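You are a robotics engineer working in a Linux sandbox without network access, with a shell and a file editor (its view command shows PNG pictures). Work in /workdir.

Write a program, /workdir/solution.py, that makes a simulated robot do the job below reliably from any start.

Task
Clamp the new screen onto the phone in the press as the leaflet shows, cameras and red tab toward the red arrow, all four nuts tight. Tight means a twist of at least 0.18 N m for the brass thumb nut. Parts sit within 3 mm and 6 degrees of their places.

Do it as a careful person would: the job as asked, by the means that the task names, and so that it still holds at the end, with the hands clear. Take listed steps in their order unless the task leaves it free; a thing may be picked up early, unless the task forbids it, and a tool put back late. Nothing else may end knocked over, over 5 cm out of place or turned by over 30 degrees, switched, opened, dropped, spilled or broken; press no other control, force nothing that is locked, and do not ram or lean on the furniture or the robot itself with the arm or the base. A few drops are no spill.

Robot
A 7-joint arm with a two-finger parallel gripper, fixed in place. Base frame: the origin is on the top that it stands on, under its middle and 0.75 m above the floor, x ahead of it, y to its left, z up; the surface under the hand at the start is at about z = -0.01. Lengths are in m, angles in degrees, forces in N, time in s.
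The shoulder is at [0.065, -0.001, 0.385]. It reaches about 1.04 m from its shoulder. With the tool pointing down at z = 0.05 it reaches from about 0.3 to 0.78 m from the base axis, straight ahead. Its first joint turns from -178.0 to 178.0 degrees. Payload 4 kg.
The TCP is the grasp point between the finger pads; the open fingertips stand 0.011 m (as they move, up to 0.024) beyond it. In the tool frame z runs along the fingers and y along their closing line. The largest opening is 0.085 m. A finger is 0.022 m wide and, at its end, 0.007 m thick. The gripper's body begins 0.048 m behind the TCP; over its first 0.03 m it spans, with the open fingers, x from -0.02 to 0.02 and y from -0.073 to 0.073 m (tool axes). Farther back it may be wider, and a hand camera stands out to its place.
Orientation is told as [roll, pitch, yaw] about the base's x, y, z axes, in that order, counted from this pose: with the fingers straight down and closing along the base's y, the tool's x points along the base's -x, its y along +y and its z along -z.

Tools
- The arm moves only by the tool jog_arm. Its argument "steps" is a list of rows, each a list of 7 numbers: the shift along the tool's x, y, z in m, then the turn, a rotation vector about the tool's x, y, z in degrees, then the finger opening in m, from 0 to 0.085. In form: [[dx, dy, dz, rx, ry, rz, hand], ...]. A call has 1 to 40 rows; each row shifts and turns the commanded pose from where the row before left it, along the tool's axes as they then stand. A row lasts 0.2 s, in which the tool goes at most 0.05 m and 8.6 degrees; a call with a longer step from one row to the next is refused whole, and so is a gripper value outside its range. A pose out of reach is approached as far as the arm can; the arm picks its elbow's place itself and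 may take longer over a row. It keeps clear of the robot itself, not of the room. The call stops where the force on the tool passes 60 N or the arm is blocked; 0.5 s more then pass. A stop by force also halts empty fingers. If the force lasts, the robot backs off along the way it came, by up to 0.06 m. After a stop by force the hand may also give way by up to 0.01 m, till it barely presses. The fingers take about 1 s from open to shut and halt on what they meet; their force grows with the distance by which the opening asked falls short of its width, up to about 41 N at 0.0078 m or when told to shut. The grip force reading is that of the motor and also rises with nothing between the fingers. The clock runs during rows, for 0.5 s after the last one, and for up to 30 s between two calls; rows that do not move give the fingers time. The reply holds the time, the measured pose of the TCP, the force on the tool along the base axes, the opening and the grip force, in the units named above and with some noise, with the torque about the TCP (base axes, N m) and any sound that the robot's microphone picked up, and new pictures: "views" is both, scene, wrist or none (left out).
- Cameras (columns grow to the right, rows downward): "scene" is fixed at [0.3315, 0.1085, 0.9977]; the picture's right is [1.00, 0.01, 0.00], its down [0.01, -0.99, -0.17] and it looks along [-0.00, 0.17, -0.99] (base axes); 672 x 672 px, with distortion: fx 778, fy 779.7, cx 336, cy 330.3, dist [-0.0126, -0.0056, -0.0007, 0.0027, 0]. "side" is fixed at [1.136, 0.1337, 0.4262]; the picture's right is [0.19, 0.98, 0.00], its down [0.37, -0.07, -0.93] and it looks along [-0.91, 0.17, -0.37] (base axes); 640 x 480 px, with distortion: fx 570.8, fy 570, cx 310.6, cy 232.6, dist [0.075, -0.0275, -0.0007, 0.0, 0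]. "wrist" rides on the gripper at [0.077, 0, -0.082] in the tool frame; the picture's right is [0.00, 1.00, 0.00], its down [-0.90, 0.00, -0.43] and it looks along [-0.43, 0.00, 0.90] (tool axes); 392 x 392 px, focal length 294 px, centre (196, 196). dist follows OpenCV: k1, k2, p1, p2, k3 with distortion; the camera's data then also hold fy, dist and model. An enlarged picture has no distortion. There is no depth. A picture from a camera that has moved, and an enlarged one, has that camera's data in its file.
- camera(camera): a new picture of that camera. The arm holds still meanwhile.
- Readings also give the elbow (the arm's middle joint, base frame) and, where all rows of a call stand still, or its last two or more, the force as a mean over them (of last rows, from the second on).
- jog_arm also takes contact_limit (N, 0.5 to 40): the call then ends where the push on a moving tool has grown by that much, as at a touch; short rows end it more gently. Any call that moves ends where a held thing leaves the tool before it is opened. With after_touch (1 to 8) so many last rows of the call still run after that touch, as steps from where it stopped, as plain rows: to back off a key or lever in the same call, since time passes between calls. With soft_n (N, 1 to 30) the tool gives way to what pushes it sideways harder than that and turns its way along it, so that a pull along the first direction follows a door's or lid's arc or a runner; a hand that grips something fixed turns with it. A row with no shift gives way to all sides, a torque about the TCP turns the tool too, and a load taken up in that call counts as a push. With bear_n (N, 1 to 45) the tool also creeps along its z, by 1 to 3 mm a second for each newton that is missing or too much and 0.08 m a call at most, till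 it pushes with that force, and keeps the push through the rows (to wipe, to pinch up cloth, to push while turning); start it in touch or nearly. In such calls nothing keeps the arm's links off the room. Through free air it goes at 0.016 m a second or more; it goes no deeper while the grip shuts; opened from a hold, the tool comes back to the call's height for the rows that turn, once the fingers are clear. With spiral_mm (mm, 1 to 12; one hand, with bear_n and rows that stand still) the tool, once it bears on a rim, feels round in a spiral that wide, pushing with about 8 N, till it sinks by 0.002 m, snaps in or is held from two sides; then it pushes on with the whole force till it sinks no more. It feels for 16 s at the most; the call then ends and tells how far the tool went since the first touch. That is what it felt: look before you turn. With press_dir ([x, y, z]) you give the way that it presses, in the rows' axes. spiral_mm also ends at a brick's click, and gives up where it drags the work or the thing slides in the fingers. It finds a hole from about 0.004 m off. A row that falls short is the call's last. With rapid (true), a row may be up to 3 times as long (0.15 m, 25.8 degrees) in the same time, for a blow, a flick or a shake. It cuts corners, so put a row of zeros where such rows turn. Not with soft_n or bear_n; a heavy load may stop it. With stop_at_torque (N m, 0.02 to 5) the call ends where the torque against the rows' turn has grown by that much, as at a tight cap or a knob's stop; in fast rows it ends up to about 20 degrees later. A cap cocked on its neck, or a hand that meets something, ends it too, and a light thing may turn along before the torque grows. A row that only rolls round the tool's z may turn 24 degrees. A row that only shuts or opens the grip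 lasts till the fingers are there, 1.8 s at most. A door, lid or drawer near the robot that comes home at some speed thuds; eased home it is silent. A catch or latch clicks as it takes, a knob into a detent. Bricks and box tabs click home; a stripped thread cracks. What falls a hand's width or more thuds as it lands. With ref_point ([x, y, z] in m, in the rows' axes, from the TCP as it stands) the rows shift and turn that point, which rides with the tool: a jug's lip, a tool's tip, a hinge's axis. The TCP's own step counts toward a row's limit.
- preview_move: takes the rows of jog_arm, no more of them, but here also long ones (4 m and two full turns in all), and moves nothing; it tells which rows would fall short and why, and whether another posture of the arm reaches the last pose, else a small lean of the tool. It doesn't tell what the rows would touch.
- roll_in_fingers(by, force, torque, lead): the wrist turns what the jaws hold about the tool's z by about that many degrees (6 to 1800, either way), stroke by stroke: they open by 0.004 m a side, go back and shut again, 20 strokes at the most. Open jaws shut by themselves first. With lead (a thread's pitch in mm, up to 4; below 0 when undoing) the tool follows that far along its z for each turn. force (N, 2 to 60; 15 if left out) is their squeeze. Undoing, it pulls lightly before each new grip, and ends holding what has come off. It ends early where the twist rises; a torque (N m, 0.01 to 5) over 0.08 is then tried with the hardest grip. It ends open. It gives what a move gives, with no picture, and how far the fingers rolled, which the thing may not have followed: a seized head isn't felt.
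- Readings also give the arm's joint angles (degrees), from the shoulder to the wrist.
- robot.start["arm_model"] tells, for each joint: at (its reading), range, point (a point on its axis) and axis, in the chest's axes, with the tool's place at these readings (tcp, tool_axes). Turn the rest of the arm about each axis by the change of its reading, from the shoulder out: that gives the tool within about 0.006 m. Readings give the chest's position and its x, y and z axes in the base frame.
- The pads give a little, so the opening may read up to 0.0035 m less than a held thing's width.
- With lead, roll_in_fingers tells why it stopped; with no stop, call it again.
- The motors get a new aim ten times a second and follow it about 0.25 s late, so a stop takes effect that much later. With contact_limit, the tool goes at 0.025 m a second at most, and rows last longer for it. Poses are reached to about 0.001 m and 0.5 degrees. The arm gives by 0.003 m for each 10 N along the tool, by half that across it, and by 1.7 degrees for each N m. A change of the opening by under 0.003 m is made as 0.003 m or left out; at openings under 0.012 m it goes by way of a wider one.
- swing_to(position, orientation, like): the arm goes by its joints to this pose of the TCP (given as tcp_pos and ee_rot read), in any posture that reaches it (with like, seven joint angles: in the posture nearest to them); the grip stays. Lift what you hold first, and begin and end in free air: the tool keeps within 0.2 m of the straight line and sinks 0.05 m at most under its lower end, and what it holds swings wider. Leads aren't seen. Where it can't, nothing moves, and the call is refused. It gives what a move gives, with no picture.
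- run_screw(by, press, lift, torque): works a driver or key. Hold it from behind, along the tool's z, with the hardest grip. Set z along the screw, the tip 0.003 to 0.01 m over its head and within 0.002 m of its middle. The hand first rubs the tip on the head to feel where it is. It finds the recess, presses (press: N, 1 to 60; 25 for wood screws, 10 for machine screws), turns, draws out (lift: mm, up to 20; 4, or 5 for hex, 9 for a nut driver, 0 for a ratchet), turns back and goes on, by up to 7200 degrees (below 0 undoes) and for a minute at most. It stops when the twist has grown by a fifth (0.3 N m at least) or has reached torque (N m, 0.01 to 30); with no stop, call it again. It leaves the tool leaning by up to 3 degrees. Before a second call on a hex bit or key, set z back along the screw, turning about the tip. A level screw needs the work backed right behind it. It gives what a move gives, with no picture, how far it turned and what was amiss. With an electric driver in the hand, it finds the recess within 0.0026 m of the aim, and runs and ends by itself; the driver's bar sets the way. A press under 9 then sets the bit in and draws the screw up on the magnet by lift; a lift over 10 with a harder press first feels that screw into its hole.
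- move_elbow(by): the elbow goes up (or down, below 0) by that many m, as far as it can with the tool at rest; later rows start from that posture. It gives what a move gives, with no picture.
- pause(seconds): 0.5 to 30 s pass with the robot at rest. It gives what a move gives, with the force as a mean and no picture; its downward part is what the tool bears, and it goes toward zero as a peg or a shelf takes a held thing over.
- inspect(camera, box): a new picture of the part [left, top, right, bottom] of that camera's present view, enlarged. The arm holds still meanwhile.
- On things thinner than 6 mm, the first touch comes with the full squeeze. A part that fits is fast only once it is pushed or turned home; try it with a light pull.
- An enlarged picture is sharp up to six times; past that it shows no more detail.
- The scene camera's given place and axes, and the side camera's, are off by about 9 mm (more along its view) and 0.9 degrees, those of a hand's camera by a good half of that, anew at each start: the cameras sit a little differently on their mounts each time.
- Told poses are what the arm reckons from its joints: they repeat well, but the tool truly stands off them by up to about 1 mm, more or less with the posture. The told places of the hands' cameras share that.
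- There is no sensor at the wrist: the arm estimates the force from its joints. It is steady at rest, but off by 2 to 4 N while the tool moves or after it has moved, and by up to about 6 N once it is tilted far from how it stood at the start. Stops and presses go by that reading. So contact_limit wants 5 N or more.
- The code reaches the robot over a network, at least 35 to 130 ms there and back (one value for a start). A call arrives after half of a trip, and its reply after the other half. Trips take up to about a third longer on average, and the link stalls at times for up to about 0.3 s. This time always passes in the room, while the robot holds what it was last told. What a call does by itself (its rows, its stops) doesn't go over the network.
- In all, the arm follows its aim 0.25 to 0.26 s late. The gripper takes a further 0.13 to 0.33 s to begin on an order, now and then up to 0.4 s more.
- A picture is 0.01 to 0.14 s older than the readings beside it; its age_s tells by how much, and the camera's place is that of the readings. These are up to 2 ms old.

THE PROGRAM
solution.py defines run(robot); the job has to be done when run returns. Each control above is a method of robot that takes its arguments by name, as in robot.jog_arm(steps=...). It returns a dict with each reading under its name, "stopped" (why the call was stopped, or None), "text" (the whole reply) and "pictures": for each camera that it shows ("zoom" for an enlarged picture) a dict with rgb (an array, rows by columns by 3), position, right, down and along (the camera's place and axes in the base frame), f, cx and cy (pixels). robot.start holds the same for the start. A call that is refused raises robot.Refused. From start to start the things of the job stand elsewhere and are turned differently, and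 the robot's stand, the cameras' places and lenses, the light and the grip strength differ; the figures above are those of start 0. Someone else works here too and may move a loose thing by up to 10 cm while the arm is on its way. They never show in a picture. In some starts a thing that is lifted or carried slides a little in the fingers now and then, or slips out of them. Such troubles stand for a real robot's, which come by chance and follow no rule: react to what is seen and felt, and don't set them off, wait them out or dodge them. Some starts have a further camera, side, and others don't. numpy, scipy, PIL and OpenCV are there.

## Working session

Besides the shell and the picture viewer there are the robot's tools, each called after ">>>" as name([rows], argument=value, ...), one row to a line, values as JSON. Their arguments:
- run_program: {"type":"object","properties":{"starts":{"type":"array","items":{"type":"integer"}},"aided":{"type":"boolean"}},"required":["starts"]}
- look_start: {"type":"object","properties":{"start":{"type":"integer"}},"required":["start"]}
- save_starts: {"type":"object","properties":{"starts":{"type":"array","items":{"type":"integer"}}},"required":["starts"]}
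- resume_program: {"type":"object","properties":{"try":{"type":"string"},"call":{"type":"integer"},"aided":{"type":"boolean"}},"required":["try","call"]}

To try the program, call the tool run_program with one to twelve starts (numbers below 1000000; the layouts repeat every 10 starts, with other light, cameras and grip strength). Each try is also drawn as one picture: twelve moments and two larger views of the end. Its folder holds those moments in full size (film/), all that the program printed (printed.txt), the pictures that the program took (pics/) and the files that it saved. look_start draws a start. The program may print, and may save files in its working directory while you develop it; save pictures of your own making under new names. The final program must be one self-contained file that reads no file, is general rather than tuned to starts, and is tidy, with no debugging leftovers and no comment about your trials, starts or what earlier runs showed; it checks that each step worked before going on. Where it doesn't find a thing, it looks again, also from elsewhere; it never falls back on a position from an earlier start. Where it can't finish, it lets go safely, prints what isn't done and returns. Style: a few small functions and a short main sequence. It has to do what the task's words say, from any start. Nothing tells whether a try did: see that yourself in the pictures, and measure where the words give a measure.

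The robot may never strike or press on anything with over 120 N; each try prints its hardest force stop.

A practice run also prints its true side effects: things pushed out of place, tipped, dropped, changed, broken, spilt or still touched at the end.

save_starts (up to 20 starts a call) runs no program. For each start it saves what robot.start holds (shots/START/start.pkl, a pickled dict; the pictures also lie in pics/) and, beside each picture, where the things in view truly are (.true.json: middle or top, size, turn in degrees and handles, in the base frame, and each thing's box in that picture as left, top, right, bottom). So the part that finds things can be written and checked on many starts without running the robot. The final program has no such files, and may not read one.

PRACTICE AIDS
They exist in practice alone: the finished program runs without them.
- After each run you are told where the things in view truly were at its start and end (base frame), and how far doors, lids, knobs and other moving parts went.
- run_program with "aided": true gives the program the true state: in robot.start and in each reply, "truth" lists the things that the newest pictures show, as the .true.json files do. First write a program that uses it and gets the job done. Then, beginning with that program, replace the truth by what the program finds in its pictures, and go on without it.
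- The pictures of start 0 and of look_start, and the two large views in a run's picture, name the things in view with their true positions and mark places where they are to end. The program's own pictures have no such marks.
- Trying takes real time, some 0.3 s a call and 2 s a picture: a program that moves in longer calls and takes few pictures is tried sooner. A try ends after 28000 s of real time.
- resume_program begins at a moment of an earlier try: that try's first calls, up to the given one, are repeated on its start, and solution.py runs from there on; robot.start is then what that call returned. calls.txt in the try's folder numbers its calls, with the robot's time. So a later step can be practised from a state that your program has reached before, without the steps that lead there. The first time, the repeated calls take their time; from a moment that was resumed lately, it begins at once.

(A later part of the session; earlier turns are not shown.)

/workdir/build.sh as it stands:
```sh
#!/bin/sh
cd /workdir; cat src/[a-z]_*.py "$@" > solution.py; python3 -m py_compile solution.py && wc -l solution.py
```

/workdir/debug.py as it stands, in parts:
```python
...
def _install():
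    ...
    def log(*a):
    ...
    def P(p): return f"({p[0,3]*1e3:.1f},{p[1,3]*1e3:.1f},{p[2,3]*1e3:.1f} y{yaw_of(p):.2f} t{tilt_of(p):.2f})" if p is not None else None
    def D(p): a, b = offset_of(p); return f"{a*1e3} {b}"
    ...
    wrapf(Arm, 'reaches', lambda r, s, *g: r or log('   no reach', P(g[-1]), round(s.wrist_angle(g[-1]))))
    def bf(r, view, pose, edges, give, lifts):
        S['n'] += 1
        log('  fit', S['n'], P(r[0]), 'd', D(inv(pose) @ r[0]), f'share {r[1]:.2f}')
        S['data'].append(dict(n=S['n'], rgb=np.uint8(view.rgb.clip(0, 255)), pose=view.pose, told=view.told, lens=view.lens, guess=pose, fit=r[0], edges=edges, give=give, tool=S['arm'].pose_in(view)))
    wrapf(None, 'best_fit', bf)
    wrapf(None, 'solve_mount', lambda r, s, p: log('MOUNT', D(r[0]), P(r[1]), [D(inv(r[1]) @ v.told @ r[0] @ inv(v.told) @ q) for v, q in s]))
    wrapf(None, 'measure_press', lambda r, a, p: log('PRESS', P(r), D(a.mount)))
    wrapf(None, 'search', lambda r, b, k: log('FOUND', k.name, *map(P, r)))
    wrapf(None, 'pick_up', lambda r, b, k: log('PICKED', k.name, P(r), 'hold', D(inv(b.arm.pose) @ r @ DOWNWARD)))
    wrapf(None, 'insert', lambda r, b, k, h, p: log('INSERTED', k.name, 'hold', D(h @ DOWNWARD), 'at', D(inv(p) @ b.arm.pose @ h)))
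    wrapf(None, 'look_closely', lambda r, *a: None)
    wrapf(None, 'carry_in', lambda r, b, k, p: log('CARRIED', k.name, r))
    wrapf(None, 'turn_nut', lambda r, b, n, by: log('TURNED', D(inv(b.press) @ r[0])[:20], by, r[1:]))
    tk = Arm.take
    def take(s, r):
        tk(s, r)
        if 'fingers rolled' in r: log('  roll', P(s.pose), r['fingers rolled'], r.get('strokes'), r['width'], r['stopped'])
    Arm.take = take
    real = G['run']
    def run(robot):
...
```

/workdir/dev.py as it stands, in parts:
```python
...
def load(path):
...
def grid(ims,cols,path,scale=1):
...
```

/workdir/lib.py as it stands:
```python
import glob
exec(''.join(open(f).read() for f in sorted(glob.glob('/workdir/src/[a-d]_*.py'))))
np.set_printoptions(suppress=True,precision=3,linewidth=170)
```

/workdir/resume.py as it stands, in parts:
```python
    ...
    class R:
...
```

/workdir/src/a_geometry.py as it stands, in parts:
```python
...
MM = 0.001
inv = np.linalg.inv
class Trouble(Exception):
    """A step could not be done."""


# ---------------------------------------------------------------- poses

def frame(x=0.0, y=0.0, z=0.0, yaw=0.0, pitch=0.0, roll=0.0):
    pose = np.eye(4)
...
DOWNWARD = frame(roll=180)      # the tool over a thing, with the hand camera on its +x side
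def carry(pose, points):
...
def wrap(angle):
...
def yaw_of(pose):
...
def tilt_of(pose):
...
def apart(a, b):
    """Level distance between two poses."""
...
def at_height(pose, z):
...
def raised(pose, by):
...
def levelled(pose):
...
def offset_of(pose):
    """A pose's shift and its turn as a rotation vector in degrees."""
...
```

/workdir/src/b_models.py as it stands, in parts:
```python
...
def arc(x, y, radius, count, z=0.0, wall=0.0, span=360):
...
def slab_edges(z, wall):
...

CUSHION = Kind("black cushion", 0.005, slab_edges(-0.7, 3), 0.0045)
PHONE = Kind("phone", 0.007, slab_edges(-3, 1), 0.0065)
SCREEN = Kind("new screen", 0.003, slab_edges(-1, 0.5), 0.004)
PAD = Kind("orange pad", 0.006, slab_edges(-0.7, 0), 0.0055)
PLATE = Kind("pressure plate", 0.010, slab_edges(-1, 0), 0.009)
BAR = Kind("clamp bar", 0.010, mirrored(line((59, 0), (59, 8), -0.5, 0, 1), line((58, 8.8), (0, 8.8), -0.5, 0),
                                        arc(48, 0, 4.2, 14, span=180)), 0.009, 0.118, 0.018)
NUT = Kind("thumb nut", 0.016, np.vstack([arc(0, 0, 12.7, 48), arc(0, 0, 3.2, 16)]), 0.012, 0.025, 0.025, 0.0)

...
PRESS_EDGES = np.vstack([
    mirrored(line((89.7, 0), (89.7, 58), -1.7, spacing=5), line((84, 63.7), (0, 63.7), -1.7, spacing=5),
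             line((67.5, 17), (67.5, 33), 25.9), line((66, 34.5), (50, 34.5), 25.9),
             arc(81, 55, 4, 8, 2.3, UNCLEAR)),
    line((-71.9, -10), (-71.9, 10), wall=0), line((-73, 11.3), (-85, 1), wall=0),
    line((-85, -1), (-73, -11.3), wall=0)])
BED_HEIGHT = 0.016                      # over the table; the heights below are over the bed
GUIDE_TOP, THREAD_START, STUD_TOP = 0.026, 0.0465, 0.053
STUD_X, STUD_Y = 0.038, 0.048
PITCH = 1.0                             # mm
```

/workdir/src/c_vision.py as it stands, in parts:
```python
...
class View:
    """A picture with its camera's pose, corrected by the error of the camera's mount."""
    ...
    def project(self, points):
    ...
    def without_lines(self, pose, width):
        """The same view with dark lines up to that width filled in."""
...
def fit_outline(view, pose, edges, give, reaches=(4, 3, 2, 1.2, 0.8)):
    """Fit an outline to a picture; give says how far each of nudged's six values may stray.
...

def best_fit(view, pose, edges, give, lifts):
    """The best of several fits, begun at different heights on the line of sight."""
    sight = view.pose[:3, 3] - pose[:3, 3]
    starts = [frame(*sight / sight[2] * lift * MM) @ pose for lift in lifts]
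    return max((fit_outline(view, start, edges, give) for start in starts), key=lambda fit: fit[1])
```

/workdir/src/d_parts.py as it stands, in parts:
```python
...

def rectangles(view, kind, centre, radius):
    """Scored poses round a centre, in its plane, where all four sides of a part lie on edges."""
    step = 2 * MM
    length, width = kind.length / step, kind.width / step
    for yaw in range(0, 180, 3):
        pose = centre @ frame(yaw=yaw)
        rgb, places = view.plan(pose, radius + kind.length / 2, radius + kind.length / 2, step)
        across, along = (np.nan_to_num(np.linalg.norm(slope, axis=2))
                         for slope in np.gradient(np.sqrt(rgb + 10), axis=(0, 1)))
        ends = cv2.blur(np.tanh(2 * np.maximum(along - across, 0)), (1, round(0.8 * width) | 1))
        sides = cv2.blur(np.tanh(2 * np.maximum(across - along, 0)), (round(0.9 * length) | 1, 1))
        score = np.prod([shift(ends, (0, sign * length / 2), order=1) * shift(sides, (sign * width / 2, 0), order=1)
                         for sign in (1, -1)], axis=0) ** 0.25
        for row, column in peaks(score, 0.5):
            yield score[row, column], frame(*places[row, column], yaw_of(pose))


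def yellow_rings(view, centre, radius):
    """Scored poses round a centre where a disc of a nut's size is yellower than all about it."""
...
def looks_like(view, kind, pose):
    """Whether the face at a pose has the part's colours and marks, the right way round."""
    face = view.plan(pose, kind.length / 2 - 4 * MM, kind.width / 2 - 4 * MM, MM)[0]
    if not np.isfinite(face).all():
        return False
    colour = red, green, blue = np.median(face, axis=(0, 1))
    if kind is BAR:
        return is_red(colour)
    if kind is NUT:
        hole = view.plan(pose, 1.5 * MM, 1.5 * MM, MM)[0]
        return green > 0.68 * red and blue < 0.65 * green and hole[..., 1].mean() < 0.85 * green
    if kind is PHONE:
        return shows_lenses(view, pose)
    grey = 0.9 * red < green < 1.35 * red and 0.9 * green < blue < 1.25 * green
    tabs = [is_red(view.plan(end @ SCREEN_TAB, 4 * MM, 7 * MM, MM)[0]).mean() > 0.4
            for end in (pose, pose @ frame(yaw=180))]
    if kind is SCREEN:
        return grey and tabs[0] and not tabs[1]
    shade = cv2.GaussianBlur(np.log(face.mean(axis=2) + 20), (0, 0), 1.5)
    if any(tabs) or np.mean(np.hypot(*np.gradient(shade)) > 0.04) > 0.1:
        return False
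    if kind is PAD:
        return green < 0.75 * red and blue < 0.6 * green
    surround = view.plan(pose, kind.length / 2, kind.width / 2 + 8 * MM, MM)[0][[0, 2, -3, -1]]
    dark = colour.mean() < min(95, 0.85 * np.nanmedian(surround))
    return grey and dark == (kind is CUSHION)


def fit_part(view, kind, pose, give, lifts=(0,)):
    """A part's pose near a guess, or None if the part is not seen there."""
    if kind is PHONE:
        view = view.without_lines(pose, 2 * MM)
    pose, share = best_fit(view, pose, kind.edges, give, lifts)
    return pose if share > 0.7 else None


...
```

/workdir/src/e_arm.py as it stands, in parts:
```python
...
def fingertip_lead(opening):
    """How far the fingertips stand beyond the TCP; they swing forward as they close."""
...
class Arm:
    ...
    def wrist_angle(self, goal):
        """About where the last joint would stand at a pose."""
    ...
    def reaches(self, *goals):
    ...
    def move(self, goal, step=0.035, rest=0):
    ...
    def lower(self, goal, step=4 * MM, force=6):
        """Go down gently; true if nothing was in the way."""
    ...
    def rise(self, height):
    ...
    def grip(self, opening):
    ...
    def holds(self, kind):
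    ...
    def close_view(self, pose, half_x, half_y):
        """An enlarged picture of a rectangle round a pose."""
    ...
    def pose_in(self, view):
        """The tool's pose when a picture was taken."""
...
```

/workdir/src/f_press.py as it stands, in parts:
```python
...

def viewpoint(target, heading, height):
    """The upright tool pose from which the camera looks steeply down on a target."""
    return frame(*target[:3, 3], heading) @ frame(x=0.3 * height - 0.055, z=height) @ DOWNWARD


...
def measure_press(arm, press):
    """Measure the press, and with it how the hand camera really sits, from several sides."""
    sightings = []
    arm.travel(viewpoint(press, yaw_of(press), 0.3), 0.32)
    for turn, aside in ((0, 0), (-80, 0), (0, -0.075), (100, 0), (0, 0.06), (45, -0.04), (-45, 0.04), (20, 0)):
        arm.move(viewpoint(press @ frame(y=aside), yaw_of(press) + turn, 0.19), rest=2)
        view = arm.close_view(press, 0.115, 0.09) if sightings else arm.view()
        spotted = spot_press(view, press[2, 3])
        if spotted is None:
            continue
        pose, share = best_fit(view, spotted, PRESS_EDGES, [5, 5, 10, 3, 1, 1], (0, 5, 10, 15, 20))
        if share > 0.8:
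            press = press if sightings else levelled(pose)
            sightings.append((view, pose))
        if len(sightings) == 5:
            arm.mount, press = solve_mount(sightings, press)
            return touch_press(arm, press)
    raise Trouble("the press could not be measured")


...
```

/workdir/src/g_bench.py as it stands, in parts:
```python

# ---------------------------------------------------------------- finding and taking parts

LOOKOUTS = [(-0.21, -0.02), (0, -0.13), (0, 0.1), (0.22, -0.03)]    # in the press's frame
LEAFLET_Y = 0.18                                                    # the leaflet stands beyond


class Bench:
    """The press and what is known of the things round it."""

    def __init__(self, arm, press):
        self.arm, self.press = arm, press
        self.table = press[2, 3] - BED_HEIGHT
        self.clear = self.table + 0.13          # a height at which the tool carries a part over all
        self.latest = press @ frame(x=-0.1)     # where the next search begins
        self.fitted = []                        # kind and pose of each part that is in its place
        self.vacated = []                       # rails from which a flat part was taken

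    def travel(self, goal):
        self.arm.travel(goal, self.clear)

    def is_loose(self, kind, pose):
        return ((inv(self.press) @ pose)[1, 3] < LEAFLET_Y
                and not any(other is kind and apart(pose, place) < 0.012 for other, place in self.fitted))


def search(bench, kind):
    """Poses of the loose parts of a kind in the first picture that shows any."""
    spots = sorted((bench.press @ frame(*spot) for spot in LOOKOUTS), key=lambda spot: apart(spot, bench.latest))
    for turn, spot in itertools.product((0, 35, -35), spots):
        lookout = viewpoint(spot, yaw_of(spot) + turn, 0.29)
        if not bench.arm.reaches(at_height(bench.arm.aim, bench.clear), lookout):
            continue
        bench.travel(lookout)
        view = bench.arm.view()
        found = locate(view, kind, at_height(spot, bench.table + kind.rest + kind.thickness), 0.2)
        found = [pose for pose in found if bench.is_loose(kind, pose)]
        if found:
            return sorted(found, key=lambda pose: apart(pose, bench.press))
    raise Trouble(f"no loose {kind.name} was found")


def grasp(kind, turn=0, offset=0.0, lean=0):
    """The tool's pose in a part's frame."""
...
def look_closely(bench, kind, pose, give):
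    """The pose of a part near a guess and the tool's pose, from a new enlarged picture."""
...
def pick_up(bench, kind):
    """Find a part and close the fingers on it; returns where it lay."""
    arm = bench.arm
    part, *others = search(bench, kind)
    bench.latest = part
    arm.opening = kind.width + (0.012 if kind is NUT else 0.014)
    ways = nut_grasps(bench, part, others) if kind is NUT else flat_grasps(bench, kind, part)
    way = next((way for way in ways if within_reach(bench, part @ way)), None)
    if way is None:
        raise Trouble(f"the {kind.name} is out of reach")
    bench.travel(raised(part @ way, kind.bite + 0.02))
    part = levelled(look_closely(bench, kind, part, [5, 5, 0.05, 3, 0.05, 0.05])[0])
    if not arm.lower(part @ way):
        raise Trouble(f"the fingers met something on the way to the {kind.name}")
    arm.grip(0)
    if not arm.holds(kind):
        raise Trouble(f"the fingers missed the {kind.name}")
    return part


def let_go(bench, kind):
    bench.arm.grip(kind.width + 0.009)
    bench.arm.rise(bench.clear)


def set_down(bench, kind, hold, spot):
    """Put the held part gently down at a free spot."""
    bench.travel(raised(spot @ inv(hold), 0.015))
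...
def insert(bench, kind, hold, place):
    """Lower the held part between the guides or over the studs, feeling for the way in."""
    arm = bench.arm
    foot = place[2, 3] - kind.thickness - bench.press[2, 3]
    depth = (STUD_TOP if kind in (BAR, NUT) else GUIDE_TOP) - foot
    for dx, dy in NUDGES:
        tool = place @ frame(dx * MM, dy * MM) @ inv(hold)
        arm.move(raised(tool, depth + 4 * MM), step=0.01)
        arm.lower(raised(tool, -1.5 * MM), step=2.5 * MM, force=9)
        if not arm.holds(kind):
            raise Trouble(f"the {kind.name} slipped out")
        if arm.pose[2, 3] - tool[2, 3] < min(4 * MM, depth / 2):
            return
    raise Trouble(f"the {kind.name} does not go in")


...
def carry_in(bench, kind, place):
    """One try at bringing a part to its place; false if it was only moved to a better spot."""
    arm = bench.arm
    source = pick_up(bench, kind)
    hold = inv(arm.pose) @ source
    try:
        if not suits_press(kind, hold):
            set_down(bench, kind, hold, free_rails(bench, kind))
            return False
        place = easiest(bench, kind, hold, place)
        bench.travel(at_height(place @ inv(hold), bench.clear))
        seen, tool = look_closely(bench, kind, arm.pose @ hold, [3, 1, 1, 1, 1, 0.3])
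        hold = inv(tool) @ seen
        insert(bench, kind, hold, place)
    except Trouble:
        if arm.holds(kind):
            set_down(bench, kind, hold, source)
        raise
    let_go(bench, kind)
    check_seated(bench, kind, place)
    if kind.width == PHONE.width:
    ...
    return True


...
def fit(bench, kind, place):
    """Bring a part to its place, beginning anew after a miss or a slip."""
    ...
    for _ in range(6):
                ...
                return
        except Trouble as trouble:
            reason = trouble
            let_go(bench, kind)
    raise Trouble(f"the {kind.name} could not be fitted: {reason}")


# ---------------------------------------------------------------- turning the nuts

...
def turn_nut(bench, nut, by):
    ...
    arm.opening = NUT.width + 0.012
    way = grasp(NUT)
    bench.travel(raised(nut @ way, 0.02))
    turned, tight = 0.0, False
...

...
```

```bash
cd /workdir; python3 - <<'E'
def sub(f,*pairs):
    s=open(f).read()
    for a,b in zip(pairs[::2],pairs[1::2]):
        assert a in s,(f,a)
        s=s.replace(a,b)
    open(f,'w').write(s)
open('ed.py','w').write('''def sub(f,*pairs):
    f='/workdir/'+f;s=open(f).read()
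    for a,b in zip(pairs[::2],pairs[1::2]):
        assert s.count(a)==1,(f,a,s.count(a))
        s=s.replace(a,b)
    open(f,'w').write(s)
''')
sub('src/b_models.py','slab_edges(-0.7, 3), 0.0045','slab_edges(-0.7, 3), 0.008','slab_edges(-3, 1), 0.0065','slab_edges(-3, 1), 0.0115',
 'slab_edges(-1, 0.5), 0.004','slab_edges(-1, 0.5), 0.007','slab_edges(-0.7, 0), 0.0055','slab_edges(-0.7, 0), 0.009','slab_edges(-1, 0), 0.009','slab_edges(-1, 0), 0.0115',
 '0.009, 0.118, 0.018','0.0105, 0.118, 0.018')
sub('src/f_press.py','''def viewpoint(target, heading, height):
    """The upright tool pose from which the camera looks steeply down on a target."""
    return frame(*target[:3, 3], heading) @''','''def viewpoint(target, heading, height):
    """The tool pose from which the camera looks steeply down on a target; it leans back for a far one."""
    lean = -12 if np.hypot(*target[:2, 3]) > 0.62 else 0
    return frame(*target[:3, 3], heading, lean) @''')
sub('src/g_bench.py','''    """Find a part and close the fingers on it; returns where it lay."""''','''    """Find a part and close the fingers on it; returns where it lay and its pose in the tool frame."""''',
'''        raise Trouble(f"the fingers missed the {kind.name}")
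    return part
''','''        raise Trouble(f"the fingers missed the {kind.name}")
    return part, inv(way)


def measure_hold(bench, kind, hold):
    """A held part's pose in the tool frame: it can only slide and swing between the flat fingers."""
    arm = bench.arm
    seen, tool = look_closely(bench, kind, arm.pose @ hold, [3, 1, 1, 0.01 if kind is NUT else 1, 1, 0.3])
    (x, _, z), (_, pitch, _) = offset_of(inv(tool @ hold) @ seen)
    return hold @ frame(x=x, z=z, pitch=pitch)
''',
'''    source = pick_up(bench, kind)
    hold = inv(arm.pose) @ source
''','''    source, hold = pick_up(bench, kind)
''',
'''        seen, tool = look_closely(bench, kind, arm.pose @ hold, [3, 1, 1, 1, 1, 0.3])
        hold = inv(tool) @ seen
''','''        hold = measure_hold(bench, kind, hold)
''',
'''    bench.travel(raised(part @ way, kind.bite + 0.02))
''','''    if kind is NUT:
        part, way = part @ frame(yaw=yaw_of(way)), grasp(NUT)
    bench.travel(raised(part @ way, kind.bite + 0.02))
''',
'''part, [5, 5, 0.05, 3, 0.05, 0.05])''','''part, [5, 5, 0.05, 0.01 if kind is NUT else 3, 0.05, 0.05])''',
"min(4 * MM, depth / 2)","min(9 * MM, depth / 2)",
'''    raise Trouble(f"no loose {kind.name} was found")''','''    raise Lost(f"no loose {kind.name} was found")''',
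'''        except Trouble as trouble:
            reason = trouble
''','''        except Lost:
            raise
        except Trouble as trouble:
            reason = trouble
''')
sub('src/a_geometry.py','''    """A step could not be done."""
''','''    """A step could not be done."""


class Lost(Trouble):
    """A part is nowhere to be seen."""
''')
sub('debug.py',"log('PICKED', k.name, P(r), 'hold', D(inv(b.arm.pose) @ r @ DOWNWARD))","log('PICKED', k.name, P(r[0]), 'hold', D(inv(b.arm.pose) @ r[0] @ DOWNWARD))")
E
./build.sh debug.py
```

```text
921 solution.py
```

>>> run_program(starts=[1])

```text
start 1: the program ran to its end; ended at 169 s after 138 calls; force stops 0; side effects: none; picture: runs/015_start1/film.png
truly, at the start (base frame, m): black rubber cushion middle [0.317, -0.09, 0.013], turned -39.0 degrees; screenless phone middle [0.259, -0.161, 0.014], turned -39.0 degrees; new screen middle [0.203, -0.229, 0.012], turned -39.0 degrees; orange silicone pad middle [0.48, -0.536, 0.013], turned -40.0 degrees; pressure plate middle [0.537, -0.469, 0.015], turned -40.0 degrees; red clamp bar middle [0.588, -0.408, 0.015], turned -40.0 degrees; red clamp bar middle [0.623, -0.366, 0.015], turned -40.0 degrees; brass thumb nut middle [0.33, -0.383, 0.008], turned 164.0 degrees; brass thumb nut middle [0.262, -0.35, 0.008], turned 159.0 degrees; brass thumb nut middle [0.462, -0.157, 0.008], turned 95.0 degrees; brass thumb nut middle [0.544, -0.242, 0.008], turned 113.0 degrees; grey press parts mat middle [0.547, -0.457, 0.005], turned -40.0 degrees; screen press leaflet middle [0.607, -0.099, 0.133], turned -41.0 degrees; grey phone mat middle [0.26, -0.16, 0.005], turned -39.0 degrees
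truly, at the end (base frame, m): black rubber cushion middle [0.42, -0.279, 0.019], turned -45.0 degrees; screenless phone middle [0.421, -0.28, 0.025], turned -45.0 degrees; new screen middle [0.203, -0.229, 0.012], turned -39.0 degrees; orange silicone pad middle [0.48, -0.536, 0.013], turned -40.0 degrees; pressure plate middle [0.537, -0.469, 0.015], turned -40.0 degrees; red clamp bar middle [0.588, -0.408, 0.015], turned -40.0 degrees; red clamp bar middle [0.623, -0.366, 0.015], turned -40.0 degrees; brass thumb nut middle [0.33, -0.383, 0.008], turned 164.0 degrees; brass thumb nut middle [0.262, -0.35, 0.008], turned 159.0 degrees; brass thumb nut middle [0.462, -0.157, 0.008], turned 95.0 degrees; brass thumb nut middle [0.544, -0.242, 0.008], turned 113.0 degrees; grey phone mat middle [0.26, -0.16, 0.005], turned -39.0 degrees; screen box middle [0.103, 0.145, 0.025], turned -49.0 degrees; yellow scrap dish middle [-0.125, -0.45, 0.018], turned 45.0 degrees; screen press leaflet middle [0.607, -0.099, 0.133], turned -41.0 degrees; grey press parts mat middle [0.547, -0.457, 0.005], turned -40.0 degrees
Stopped because the new screen could not be fitted: the new screen is not where it was expected. Not done: screen, pad, plate, bars, nuts, tightening.
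```

```bash
cd /workdir; cat > lg.sh <<'E'
#!/bin/sh
# compact log: lg.sh run [grep -v pattern]
grep -v -E "^ *[0-9.]+ +(mv   .* True|grip)" runs/$1/log.txt | sed -e 's/  */ /g' -e 's/\[ /[/g' -e 's/ \]/]/g' -e 's/the force on the tool changed by as much.*/touch/' | cut -c1-${2:-170}
E
chmod +x lg.sh
cat > fits.py <<'E'
import sys,pickle
from lib import *
from dev import grid
class V2(View):
    def __init__(s,d): s.pose=d['pose'];s.told=d['told'];s.lens=d['lens'];s.rgb=np.float32(d['rgb'])
def loadfits(run): return {d['n']:d for d in pickle.load(open(f'runs/{run}/fits.pkl','rb'))}
def overlay(d,pose=None,Z=1):
    v=V2(d);im=cv2.resize(d['rgb'],None,fx=Z,fy=Z,interpolation=cv2.INTER_CUBIC)
    for P,c in ((d['guess'],(255,255,0)),(d['fit'] if pose is None else pose,(0,255,0))):
        for q in v.project(carry(P,d['edges'][::2,:3])): cv2.circle(im,tuple(np.int32(((q+.5)*Z-.5)*8)),6,c,-1,shift=3)
    cv2.putText(im,str(d['n']),(4,16),0,.6,(255,0,255),2)
    return im
if __name__=='__main__':
    F=loadfits(sys.argv[1]);ns=list(map(int,sys.argv[2:]))
    grid([overlay(F[n]) for n in ns],min(4,len(ns)),'v/a.png')
E
./lg.sh 015_start1 | sed -n 8,42p
```

```text
 29.0 PRESS (420.0,-279.0,15.1 y-45.01 t0.00) [1.1 -2.6 2.6] [0.1 -0.3 -0.2]
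 33.0 fit 6 (316.8,-90.2,15.0 y-39.26 t0.08) d [-0.1 -0.4 0.9] [0.1 -0. -0.2] share 0.93
 33.0 FOUND black cushion (316.8,-90.2,15.0 y-39.26 t0.08)
 38.4 fit 7 (316.0,-89.7,15.0 y-39.23 t0.09) d [-1. -0.1 -0.1] [-0. -0. 0.] share 0.99
 40.7 mv L (316.0,-89.7,26.5 y-39.23 t0.00) True [1. 0. 0.1] [0.2 0.1 -0.2] [-13 52 8 139 31 -13 -51] [-0.9 0.8 -0.3] 0.0723 
 42.5 PICKED black cushion (316.0,-89.7,15.0 y-39.23 t0.00) hold [-0.8 0.3 12.] [0.2 -0.2 -0.1]
 46.5 fit 8 (419.8,-279.3,119.0 y-46.01 t0.70) d [0.2 0.4 1.2] [0. -0.7 -1.] share 0.56
 46.5 !! look_closely the black cushion is not where it was expected
 52.4 mv L (316.0,-89.7,24.5 y-39.23 t0.00) False [0.2 -0.6 -7.8] [0. -0. -0.1] [-13 50 8 139 34 -11 -54] [-0.3 -0.1 0.5] 0.058 stopped in row 7: touch
 55.3 !! carry_in the black cushion is not where it was expected
 58.1 fit 9 (316.4,-89.8,15.2 y-39.20 t0.08) d [1.3 -0.2 1.] [0.1 0. -0.2] share 0.86
 58.1 FOUND black cushion (316.4,-89.8,15.2 y-39.20 t0.08)
 63.4 fit 10 (315.6,-89.7,15.0 y-39.20 t0.09) d [-0.7 -0.5 -0.1] [-0. -0.1 -0.] share 0.98
 65.5 mv L (315.6,-89.7,26.5 y-39.20 t0.00) True [0.9 -0.5 -0.1] [0.3 -0.1 -0.] [-11 52 11 139 39 -14 -59] [-0.2 1.5 0.4] 0.0723 
 67.3 PICKED black cushion (315.6,-89.7,15.0 y-39.20 t0.00) hold [-0.9 0.5 11.5] [-0.3 0. 0.]
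 71.3 fit 11 (419.6,-279.3,117.9 y-44.98 t0.54) d [-0.8 -0.2 0.2] [-0.3 -0.4 0.1] share 0.80
 76.9 mv L (420.2,-279.1,30.0 y-45.01 t0.40) False [0.2 -0.4 -4.9] [0.1 0. 0.1] [-50 55 -19 103 36 27 -38] [0.7 0.4 1.] 0.058 stopped in row 13: touch
 76.9 INSERTED black cushion hold [-0.1 -0. 11.4] [-0. 0.4 0.] at [0.2 0.4 3.4] [0.1 -0. -0.1]
 81.6 fit 12 (419.4,-278.6,20.7 y-45.10 t0.06) d [-0.7 -0.2 0.6] [-0. 0. -0.1] share 0.96
 81.6 CARRIED black cushion True
 85.1 fit 13 (258.0,-160.7,17.0 y-39.20 t0.06) d [0.6 -0.2 0.8] [0. 0.1 -0.2] share 0.88
 85.1 FOUND phone (258.0,-160.7,17.0 y-39.20 t0.06)
 90.3 fit 14 (257.0,-160.2,16.9 y-39.03 t0.08) d [-1.1 -0.2 -0.] [0. 0. 0.2] share 0.90
 92.6 mv L (257.0,-160.2,24.9 y-39.03 t0.00) True [0.7 0.1 0.1] [-0.2 -0.1 -0.2] [-26 53 16 142 41 -19 -42] [-1.6 1.2 1.3] 0.072 
 94.5 PICKED phone (257.0,-160.2,16.9 y-39.03 t0.00) hold [-0.4 -0. 8.4] [0.1 -0. 0.1]
 98.3 fit 15 (418.9,-279.2,119.4 y-45.70 t1.08) d [-1.1 -0.5 -1.2] [0.3 1. -0.5] share 0.95
 103.3 mv L (420.2,-279.2,34.9 y-45.01 t1.00) False [-0.5 -0.3 -6.1] [0. -0.2 -0.] [-50 54 -19 105 38 26 -41] [0.8 0.4 1.] 0.058 stopped in row 11: touch
 103.3 INSERTED phone hold [-0.4 -0. 9.3] [-0. -1. -0.] at [-0.7 0.3 4.6] [-0. 0.2 0.]
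 108.0 fit 16 (419.2,-278.8,26.9 y-44.88 t1.17) d [-0.8 -0.4 -0.2] [-0.3 1.1 0.1] share 0.92
 108.0 CARRIED phone True
 111.6 fit 17 (202.7,-228.8,11.0 y-39.16 t0.08) d [-1.6 0.1 -1.1] [0. -0.1 -0.1] share 0.99
 111.6 FOUND new screen (202.7,-228.8,11.0 y-39.16 t0.08)
 116.8 fit 18 (201.9,-228.6,11.1 y-39.31 t0.05) d [-0.7 -0.3 0.1] [-0. 0. -0.1] share 0.49
 116.8 !! look_closely the new screen is not where it was expected
 116.8 !! pick_up the new screen is not where it was expected
```

```bash
cd /workdir; python3 fits.py 015_start1 8 11 15 18
```

```text
(no output)
```

View /workdir/v/a.png

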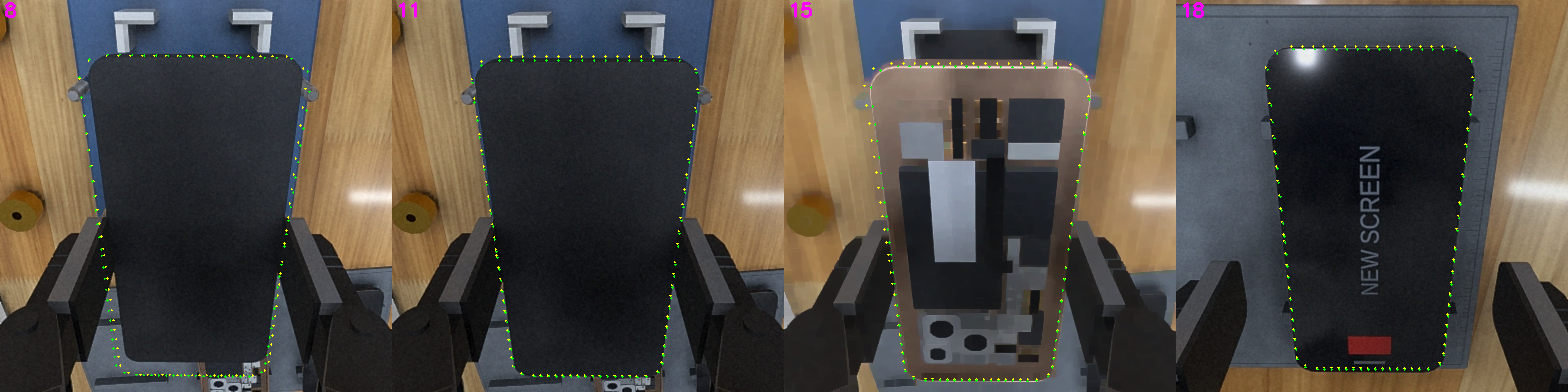

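```bash
cd /workdir; cat > t9.py <<'E'
from fits import *
F=loadfits('015_start1')
for n in (8,11,15,18,7,14):
  d=F[n];v=V2(d);R=[]
  for z in (0,-4,-8):
    for pitch in (0,-6,6):
        p,sh=fit_outline(v,d['guess']@frame(z=z*MM,pitch=pitch),d['edges'],[3,1,3,1,3,.3])
        a,b=offset_of(inv(d['guess'])@p);R.append((round(sh,2),z,pitch,(a*1e3).round(1),b.round(1)))
  R.sort(key=lambda r:-r[0]);print(n,*R[:3],sep='\n  ')
E
python3 t9.py | sed -e 's/np.float64//' -e 's/array//g'
```

```text
8
  ((0.88), -4, 6, ([-1. , -0.7, -5.8]), ([-0.1, -0.2,  0. ]))
  ((0.87), -4, 0, ([-1. , -0.7, -5.8]), ([-0.1, -0.2,  0. ]))
  ((0.87), -8, 0, ([-1. , -0.7, -5.8]), ([-0.1, -0.2,  0. ]))
11
  ((0.78), -8, 0, ([-0.8, -0.2,  0.2]), ([-0.3, -0.4,  0.1]))
  ((0.78), -8, -6, ([-0.8, -0.2,  0.2]), ([-0.3, -0.4,  0.1]))
  ((0.78), -8, 6, ([-0.8, -0.2,  0.2]), ([-0.3, -0.4,  0.1]))
15
  ((0.95), 0, 6, ([-1.1, -0.5, -1.2]), ([ 0.3,  1. , -0.5]))
  ((0.94), 0, 0, ([-1.1, -0.5, -1.2]), ([ 0.3,  1. , -0.5]))
  ((0.94), -4, 0, ([-1.1, -0.5, -1.2]), ([ 0.3,  1. , -0.5]))
18
  ((1.0), 0, 0, ([-0.5, -0. ,  1.6]), ([-0.1, -0.1, -0.1]))
  ((1.0), 0, -6, ([-0.5, -0. ,  1.6]), ([-0.1, -0.1, -0.1]))
  ((1.0), 0, 6, ([-0.5, -0. ,  1.6]), ([-0.1, -0.1, -0.1]))
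7
  ((0.99), 0, 0, ([-1.1, -0.1, -0.3]), ([-0. ,  0.1,  0. ]))
  ((0.99), 0, -6, ([-1.1, -0.1, -0.3]), ([-0. ,  0.1,  0. ]))
  ((0.99), 0, 6, ([-1.1, -0.1, -0.3]), ([-0. ,  0.1,  0. ]))
14
  ((0.97), 0, -6, ([-1.2, -0.4, -1.4]), ([-0.2, -1.4,  0.3]))
  ((0.97), -4, 0, ([-1.2, -0.4, -1.5]), ([-0.1, -1.4,  0.3]))
  ((0.96), -8, 6, ([-1.2, -0.4, -1.5]), ([-0.1, -1.3,  0.3]))
```

```bash
cd /workdir; python3 - <<'E'
from ed import sub
sub('src/b_models.py','slab_edges(-0.7, 3), 0.008','slab_edges(-0.7, 3), 0.012','slab_edges(-3, 1), 0.0115','slab_edges(-3, 1), 0.013',
 'slab_edges(-1, 0.5), 0.007','slab_edges(-0.3, 0.5), 0.010','slab_edges(-0.7, 0), 0.009','slab_edges(-0.7, 0), 0.012','slab_edges(-1, 0), 0.0115','slab_edges(-1, 0), 0.0125',
 '0.0105, 0.118, 0.018','0.015, 0.118, 0.018','0.012, 0.025, 0.025, 0.0)','0.014, 0.025, 0.025, 0.0)')
s=open('src/c_vision.py').read()
s=s[:s.index('def best_fit')]+'''def best_fit(view, guesses, edges, give):
    return max((fit_outline(view, guess, edges, give) for guess in guesses), key=lambda fit: fit[1])


def along_sight(view, pose, lifts):
    """The pose moved along the camera's line of sight, so that it rises by each lift (mm)."""
    sight = view.pose[:3, 3] - pose[:3, 3]
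    return [frame(*sight / sight[2] * lift * MM) @ pose for lift in lifts]
'''
open('src/c_vision.py','w').write(s)
sub('src/f_press.py','best_fit(view, spotted, PRESS_EDGES, [5, 5, 10, 3, 1, 1], (0, 5, 10, 15, 20))','best_fit(view, along_sight(view, spotted, range(0, 25, 5)), PRESS_EDGES, [5, 5, 10, 3, 1, 1])')
s=open('src/d_parts.py').read()
s=s[:s.index('def fit_part')]+'''def fit_part(view, kind, guesses, loose):
    """A part's pose near the guesses, or None; unless it is loose it keeps their tilt."""
    if kind is PHONE:
        view = view.without_lines(guesses[0], 2 * MM)
    tilt = 5 if loose else 0.02
    pose, share = best_fit(view, guesses, kind.edges, [5, 5, 3, 0.01 if kind is NUT else 3, tilt, tilt])
    return pose if share > 0.7 and looks_like(view, kind, pose) else None


def locate(view, kind, centre, radius, tilts=((0, 0),), lifts=(0,)):
    """The parts of a kind that a picture shows within a radius of a centre.

    They are sought at the given tilts (pitch, roll) and at the given heights (mm) over the centre.
    """
    guesses = []
    for plane in along_sight(view, centre, lifts):
        guesses += yellow_rings(view, plane, radius) if kind is NUT else [
            guess for tilt in tilts for guess in rectangles(view, kind, plane, tilt, radius)]
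    found, tries = [], 0
    for _, guess in sorted(guesses, key=lambda item: -item[0]):
        if tries == 25 or apart(guess, centre) > radius or any(apart(guess, pose) < 0.02 for pose in found):
            continue
        ends = [end for end in (guess, guess @ frame(yaw=180)) if looks_like(view, kind, end)]
        if ends:
            tries += 1
            pose = fit_part(view, kind, ends[:1], loose=len(tilts) > 1 and kind is not NUT)
            found += [] if pose is None else [pose]
    return found
'''
open('src/d_parts.py','w').write(s)
sub('src/d_parts.py','def rectangles(view, kind, centre, radius):','def rectangles(view, kind, centre, tilt, radius):',
'''    """Scored poses round a centre, in its plane, where''','''    """Scored poses round a centre, tilted as given, where''',
'pose = centre @ frame(yaw=yaw)\n','pose = centre @ frame(0, 0, 0, yaw, *tilt)\n',
'yield score[row, column], frame(*places[row, column], yaw_of(pose))','yield score[row, column], frame(*places[row, column] - pose[:3, 3]) @ pose')
sub('debug.py','def bf(r, view, pose, edges, give, lifts):','def bf(r, view, guesses, edges, give):\n        pose = guesses[0]')
E
cat > t10.py <<'E'
from fits import *
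from dev import load
import time
m=np.eye(4); m[:3,3]=np.array([1.2,-2.5,2.3])*MM; m[:3,:3]=Rotation.from_rotvec([.1,-.4,-.2],degrees=True).as_matrix()
ims=[]
for n in (72,77,86,90):
    v=View(load(f'runs/010_start1/pics/{n:03d}_wrist.png'),m)
    t=time.time()
    R=locate(v,PHONE,frame(.42,-.28,0.01),0.1,[(0,0),(15,0),(-15,0),(0,30),(0,-30)],range(0,61,15))
    print(n,[(p[:3,3].round(3),offset_of(frame(yaw=-yaw_of(p))@p)[1].round(0),round(yaw_of(p))) for p in R],time.time()-t)
    ims.append(overlay(dict(pose=v.pose,told=v.told,lens=v.lens,rgb=np.uint8(v.rgb),guess=frame(),fit=R[0] if R else frame(),edges=PHONE.edges,n=n)))
grid(ims,4,'v/a.png')
E
python3 t10.py
```

```text
72 [(array([ 0.423, -0.269,  0.046]), array([-35.,  -4.,  -1.]), -27)] 10.71676516532898
77 [(array([ 0.422, -0.269,  0.044]), array([-29.,  -6.,  -1.]), -29)] 12.604670524597168
86 [(array([ 0.423, -0.266,  0.04 ]), array([-30.,  -3.,  -1.]), -28)] 10.844300508499146
90 [(array([ 0.413, -0.271,  0.021]), array([-38.,   3.,   1.]), -32)] 11.179358720779419
```

```bash
cd /workdir; python3 - <<'E'
from ed import sub
sub('src/b_models.py','slab_edges(-1, 0), 0.0125','slab_edges(-1, 0), 0.0115',
'''PITCH = 1.0 ''','''STUD_POINTS = np.vstack([arc(sx * 38, sy * 48, 3, 6, z)[:, :3] for sx in (1, -1) for sy in (1, -1) for z in (35, 53)])
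PITCH = 1.0 ''')
sub('src/d_parts.py','''def fit_part(view, kind, guesses, loose):
    """A part's pose near the guesses, or None; unless it is loose it keeps their tilt."""
    if kind is PHONE:
        view = view.without_lines(guesses[0], 2 * MM)
    tilt = 5 if loose else 0.02
    pose, share = best_fit(view, guesses, kind.edges, [5, 5, 3, 0.01 if kind is NUT else 3, tilt, tilt])
''','''def fit_part(view, kind, guesses, free):
    """A part's pose near one of the guesses, or None; unless it is free it keeps their tilt."""
    give = [5, 5, 5, 3, 5, 5] if free else [5, 5, 0.5, 3, 0.02, 0.02]
    if kind is NUT:
        give[3:] = [0.02] * 3
    pose, share = best_fit(view.without_lines(guesses[0], 2 * MM) if kind is PHONE else view,
                           guesses, kind.edges, give)
''','loose=len(tilts) > 1 and kind is not NUT','free=len(lifts) > 1')
s=open('src/g_bench.py').read()
head='''

# ---------------------------------------------------------------- finding and taking parts

LOOKOUTS = [(-0.21, -0.02), (0, -0.13), (0, 0.1), (0.22, -0.03)]    # in the press's frame
LEAFLET_Y = 0.18                                                    # the leaflet stands beyond
FALLEN_TILTS = [(0, 0), (15, 0), (-15, 0), (0, 30), (0, -30)]
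FALLEN_LIFTS = range(-10, 60, 13)


class Bench:
    """The press and what is known of the things round it."""

    def __init__(self, arm, press):
        self.arm, self.press = arm, press
        self.table = press[2, 3] - BED_HEIGHT
        self.clear = self.table + 0.13          # a height at which the tool passes over everything
        self.latest = press @ frame(x=-0.1)     # where the next search begins
        self.fitted = []                        # kind and pose of each part that is in its place
        self.vacated = []                       # kind and pose of each part as it lay on its rails

    def travel(self, goal):
        self.arm.travel(goal, self.clear)

    def laid_out_height(self, kind):
        return self.table + kind.rest + kind.thickness

    def is_laid_out(self, kind, pose):
        return abs(pose[2, 3] - self.laid_out_height(kind)) < 4 * MM and tilt_of(pose) < 3

    def is_loose(self, kind, pose):
        return ((inv(self.press) @ pose)[1, 3] < LEAFLET_Y
                and not any(other is kind and apart(pose, place) < 0.012 for other, place in self.fitted))

    def obstacles(self, loose):
        """Points on the press, on the fitted parts and on the given loose ones."""
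        return np.vstack([carry(self.press, STUD_POINTS), carry(self.press, PRESS_EDGES[:, :3]),
                          *(carry(pose, kind.edges[:, :3]) for kind, pose in self.fitted + loose)])


def search(bench, kind, fallen):
    """Poses of the loose parts of a kind in the first picture that shows any."""
    arm = bench.arm
    spots = sorted((bench.press @ frame(*spot) for spot in LOOKOUTS), key=lambda spot: apart(spot, bench.latest))
    for turn, spot in itertools.product((0, 35, -35), spots):
        lookout = viewpoint(spot, yaw_of(spot) + turn, 0.29)
        if not arm.reaches(at_height(arm.aim, bench.clear), lookout):
            continue
        bench.travel(lookout)
        view, centre = arm.view(), at_height(spot, bench.laid_out_height(kind))
        for lies in [(), (FALLEN_TILTS, FALLEN_LIFTS)] if fallen or turn else [()]:
            found = [pose for pose in locate(view, kind, centre, 0.2, *lies) if bench.is_loose(kind, pose)]
            if found:
                return sorted(found, key=lambda pose: apart(pose, bench.press))
    raise Lost(f"no loose {kind.name} was found")


def look_closely(bench, kind, pose, free=False):
    """The pose of a part near a guess, and the tool's pose, from a new enlarged picture."""
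    view = bench.arm.close_view(pose, kind.length / 2 + 0.016, kind.width / 2 + 0.016)
    guesses = [pose @ frame(z=z * MM) for z in (0, -3, -6, -9, 4)]
    seen = None if free else fit_part(view, kind, guesses, free=False)
    if seen is None:
        seen = fit_part(view, kind, [guess @ frame(0, 0, 0, 0, *tilt) for guess in guesses[::2]
                                     for tilt in ((0, 0), (7, 0), (-7, 0), (0, 12), (0, -12))], free=True)
    if seen is None:
        raise Trouble(f"the {kind.name} is not where it was expected")
    return seen, bench.arm.pose_in(view)


def grasp(kind, turn=0, offset=0, lean=0):
    """The tool's pose in a part's frame, turned, shifted along the part (mm) and leaning toward the camera."""
    depth = kind.bite - 0.011 * np.sin(np.radians(abs(lean)))
    return (frame(yaw=turn) @ frame(x=offset * MM, z=-depth, pitch=lean)
            @ frame(z=fingertip_lead(kind.width)) @ DOWNWARD)


def grasps(bench, kind, part):
    """Ways to take a part, the most central, upright and untwisted first."""
    turns = sorted(range(0, 360, 15 if kind is NUT else 180),
                   key=lambda turn: abs(wrap(yaw_of(part) + turn - yaw_of(bench.press))))
    shifts = [(0, 0)] if kind is NUT else [(0, 0), (0, 5), (0, 10), (10, 10), (-12, 0), (18, 15), (-25, 0),
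                                           (20, 25), (30, 0), (-40, 0), (45, 10), (45, 25)]
    return [grasp(kind, turn, *shift) for turn in turns for shift in shifts]


def hand_clears(bench, kind, tool, obstacles):
    """Whether the open hand can be lowered to a pose past the obstacles and the leaflet."""
    x, y, z = carry(inv(tool), obstacles).T
    height = fingertip_lead(kind.width) - z
    beyond = np.abs(y) - kind.width / 2
    touched = ((height > max(0, kind.bite - kind.thickness)) & (beyond > -4 * MM)
               & (beyond < np.interp(height, [0, 0.02, 0.045], [0.016, 0.02, 0.042]))
               & (np.abs(x) < np.interp(height, [0.035, 0.045], [0.016, 0.023])))
    return not touched.any() and carry(inv(bench.press) @ tool, [0.1, 0, -0.08])[1] < LEAFLET_Y + 0.02


def within_reach(bench, tool):
    """Whether the tool can be lowered to a pose, with a margin downward and toward the robot's base."""
    margin = frame(*-4 * MM * tool[:2, 3] / np.linalg.norm(tool[:2, 3]), -4 * MM)
    return bench.arm.reaches(at_height(tool, bench.clear), tool, margin @ tool)


def reach_down(arm, kind, part, way):
    """Feel with the open fingers how deep they can go round a part; returns the grasp that this allows."""
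    swing = fingertip_lead(kind.width) - fingertip_lead(arm.opening)
    if not arm.lower(part @ frame(z=-swing) @ way):
        short = (inv(part) @ arm.pose)[2, 3] - way[2, 3] + swing + 0.5 * MM
        if short > kind.bite - 1.5 * MM:
            raise Trouble(f"the fingers met something on the way to the {kind.name}")
        way = frame(z=max(0, short)) @ way
    arm.move(part @ way)
    return way


def pick_up(bench, kind, part, others):
    """Close the fingers on a part; returns where it lay and its pose in the tool frame."""
    arm = bench.arm
    arm.opening = kind.width + 0.013
    obstacles = bench.obstacles([(kind, other) for other in others])
    way = next((way for way in grasps(bench, kind, part)
                if hand_clears(bench, kind, part @ way, obstacles) and within_reach(bench, part @ way)), None)
    if way is None:
        raise Trouble(f"the {kind.name} is out of reach")
    if kind is NUT:
        part, way = part @ frame(yaw=yaw_of(way)), grasp(NUT)
    fallen = not bench.is_laid_out(kind, part)
    bench.travel(part @ frame(z=kind.bite + 0.02) @ way)
    part = look_closely(bench, kind, part, free=fallen)[0]
    part = levelled(part) if tilt_of(part) < 3 else part
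    arm.move(part @ frame(z=kind.bite + 0.004) @ way, step=0.01)
    way = reach_down(arm, kind, part, way)
    arm.grip(0)
    if not arm.holds(kind):
        raise Trouble(f"the fingers missed the {kind.name}")
    if kind.rest and not fallen:
        bench.vacated.append((kind, part))
    return part, inv(way) @ frame(x=-(inv(part) @ arm.pose @ inv(way))[0, 3])


def let_go(bench, kind):
    bench.arm.grip(kind.width + 0.009)
    bench.arm.rise(bench.clear)


def set_aside(bench, kind, hold, source):
    """Put the held part down on vacated rails where it can be taken by its middle, else where it lay."""
    rails = (raised(pose, kind.thickness - other.thickness)
             for other, pose in reversed(bench.vacated) if other.width == kind.width)
    spot = next((spot for spot in rails if within_reach(bench, spot @ grasp(kind, lean=5))), source)
    bench.travel(raised(spot @ inv(hold), 0.015))
    bench.arm.lower(raised(spot @ inv(hold), -2 * MM), step=2 * MM)
    let_go(bench, kind)


# ---------------------------------------------------------------- putting parts in the press

NUDGES = [(0, 0), (0, 0), (1, 0), (-1, 0), (0, 1), (0, -1), (2, 0), (-2, 0)]    # mm


def measure_hold(bench, kind, hold):
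    """A held part's pose in the tool frame: it can only slide and swing between the flat fingers."""
    seen, tool = look_closely(bench, kind, bench.arm.pose @ hold)
    (x, _, z), (_, pitch, _) = offset_of(inv(tool @ hold) @ seen)
    return hold @ frame(x=x, z=z, pitch=pitch)


def suits_press(hold):
    """Whether fingers that hold a part so pass between the studs."""
    return np.abs(carry(inv(hold), [[0, 0, 0.02], [0, 0, -0.03]])[:, 0]).max() < 0.013


def easiest(bench, kind, hold, place):
    """Of the ways round that a part may lie in its place, the one that twists the wrist least."""
    turns = {NUT: range(0, 360, 90), PHONE: [0], SCREEN: [0]}.get(kind, [0, 180])
    return min((place @ frame(yaw=turn) for turn in turns),
               key=lambda pose: abs(bench.arm.wrist_angle(pose @ inv(hold))))


def bring_over(bench, kind, hold, source, place):
    """Carry the held part over its place, low: flat parts come in between the studs if they can."""
    arm = bench.arm
    x = (inv(bench.press) @ source)[0, 3]
    if kind in (BAR, NUT) or abs(x) < 0.13:
        over = at_height(place, bench.press[2, 3] + STUD_TOP + 0.018 + kind.thickness) @ inv(hold)
        arm.travel(over, max(over[2, 3], arm.aim[2, 3] + 0.03))
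    else:
        over = at_height(place, bench.press[2, 3] + GUIDE_TOP + 0.015 + kind.thickness) @ inv(hold)
        arm.travel(frame(*x * bench.press[:3, 0]) @ over, over[2, 3])
        arm.move(over, rest=1)


def insert(bench, kind, hold, place):
    """Lower the held part between the guides or over the studs, till it or the fingertips land."""
    arm = bench.arm
    foot = place[2, 3] - kind.thickness - bench.press[2, 3]
    depth = (STUD_TOP if kind in (BAR, NUT) else GUIDE_TOP) - foot
    for dx, dy in NUDGES:
        tool = place @ frame(dx * MM, dy * MM) @ inv(hold)
        arm.move(raised(tool, depth + 4 * MM), step=0.01)
        arm.lower(raised(tool, -1.5 * MM), step=2.5 * MM, force=9)
        if not arm.holds(kind):
            raise Trouble(f"the {kind.name} slipped out")
        if arm.pose[2, 3] - tool[2, 3] < max(0, kind.bite - kind.thickness) + 2.5 * MM:
            return
    raise Trouble(f"the {kind.name} does not go in")


def is_in_place(kind, pose, place):
    miss, turn = offset_of(inv(place) @ pose)
    return np.linalg.norm(miss) < 4 * MM and (kind is NUT or np.linalg.norm(turn) < 4)


def carry_in(bench, kind, place, fallen):
    """One try at bringing a part to its place."""
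    part, *others = search(bench, kind, fallen)
    bench.latest = part
    source, hold = pick_up(bench, kind, part, others)
    try:
        if not suits_press(hold):
            raise Trouble(f"the {kind.name} could not be taken by its middle")
        place = easiest(bench, kind, hold, place)
        bring_over(bench, kind, hold, source, place)
        hold = measure_hold(bench, kind, hold)
        insert(bench, kind, hold, place)
    except Trouble:
        if bench.arm.holds(kind):
            set_aside(bench, kind, hold, source)
        raise
    let_go(bench, kind)
    if not is_in_place(kind, look_closely(bench, kind, place)[0], place):
        raise Trouble(f"the {kind.name} is not seated")


def fit(bench, kind, place):
    """Bring a part to its place, beginning anew after a miss or a slip."""
    for attempt in range(6):
        try:
            carry_in(bench, kind, place, fallen=attempt > 0)
            bench.fitted.append((kind, place))
            return
        except Lost:
            raise
        except Trouble as trouble:
            reason, bench.latest = trouble, bench.arm.pose
            let_go(bench, kind)
    raise Trouble(reason)


'''
open('src/g_bench.py','w').write(head+s[s.index('# ---------------------------------------------------------------- turning the nuts'):])
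sub('src/g_bench.py','''    way = grasp(NUT)
    bench.travel(raised(nut @ way, 0.02))''','''    way = raised(grasp(NUT), 2 * MM)
    bench.travel(raised(nut @ way, 0.02))''')
sub('debug.py',"lambda r, b, k: log('FOUND'","lambda r, b, k, f: log('FOUND'","lambda r, b, k: log('PICKED'","lambda r, b, k, *a: log('PICKED'","lambda r, *a: None)","lambda r, *a, **k: None)","lambda r, b, k, p: log('CARRIED'","lambda r, b, k, p, fallen: log('CARRIED'")
E
./build.sh debug.py
```

```text
963 solution.py
```

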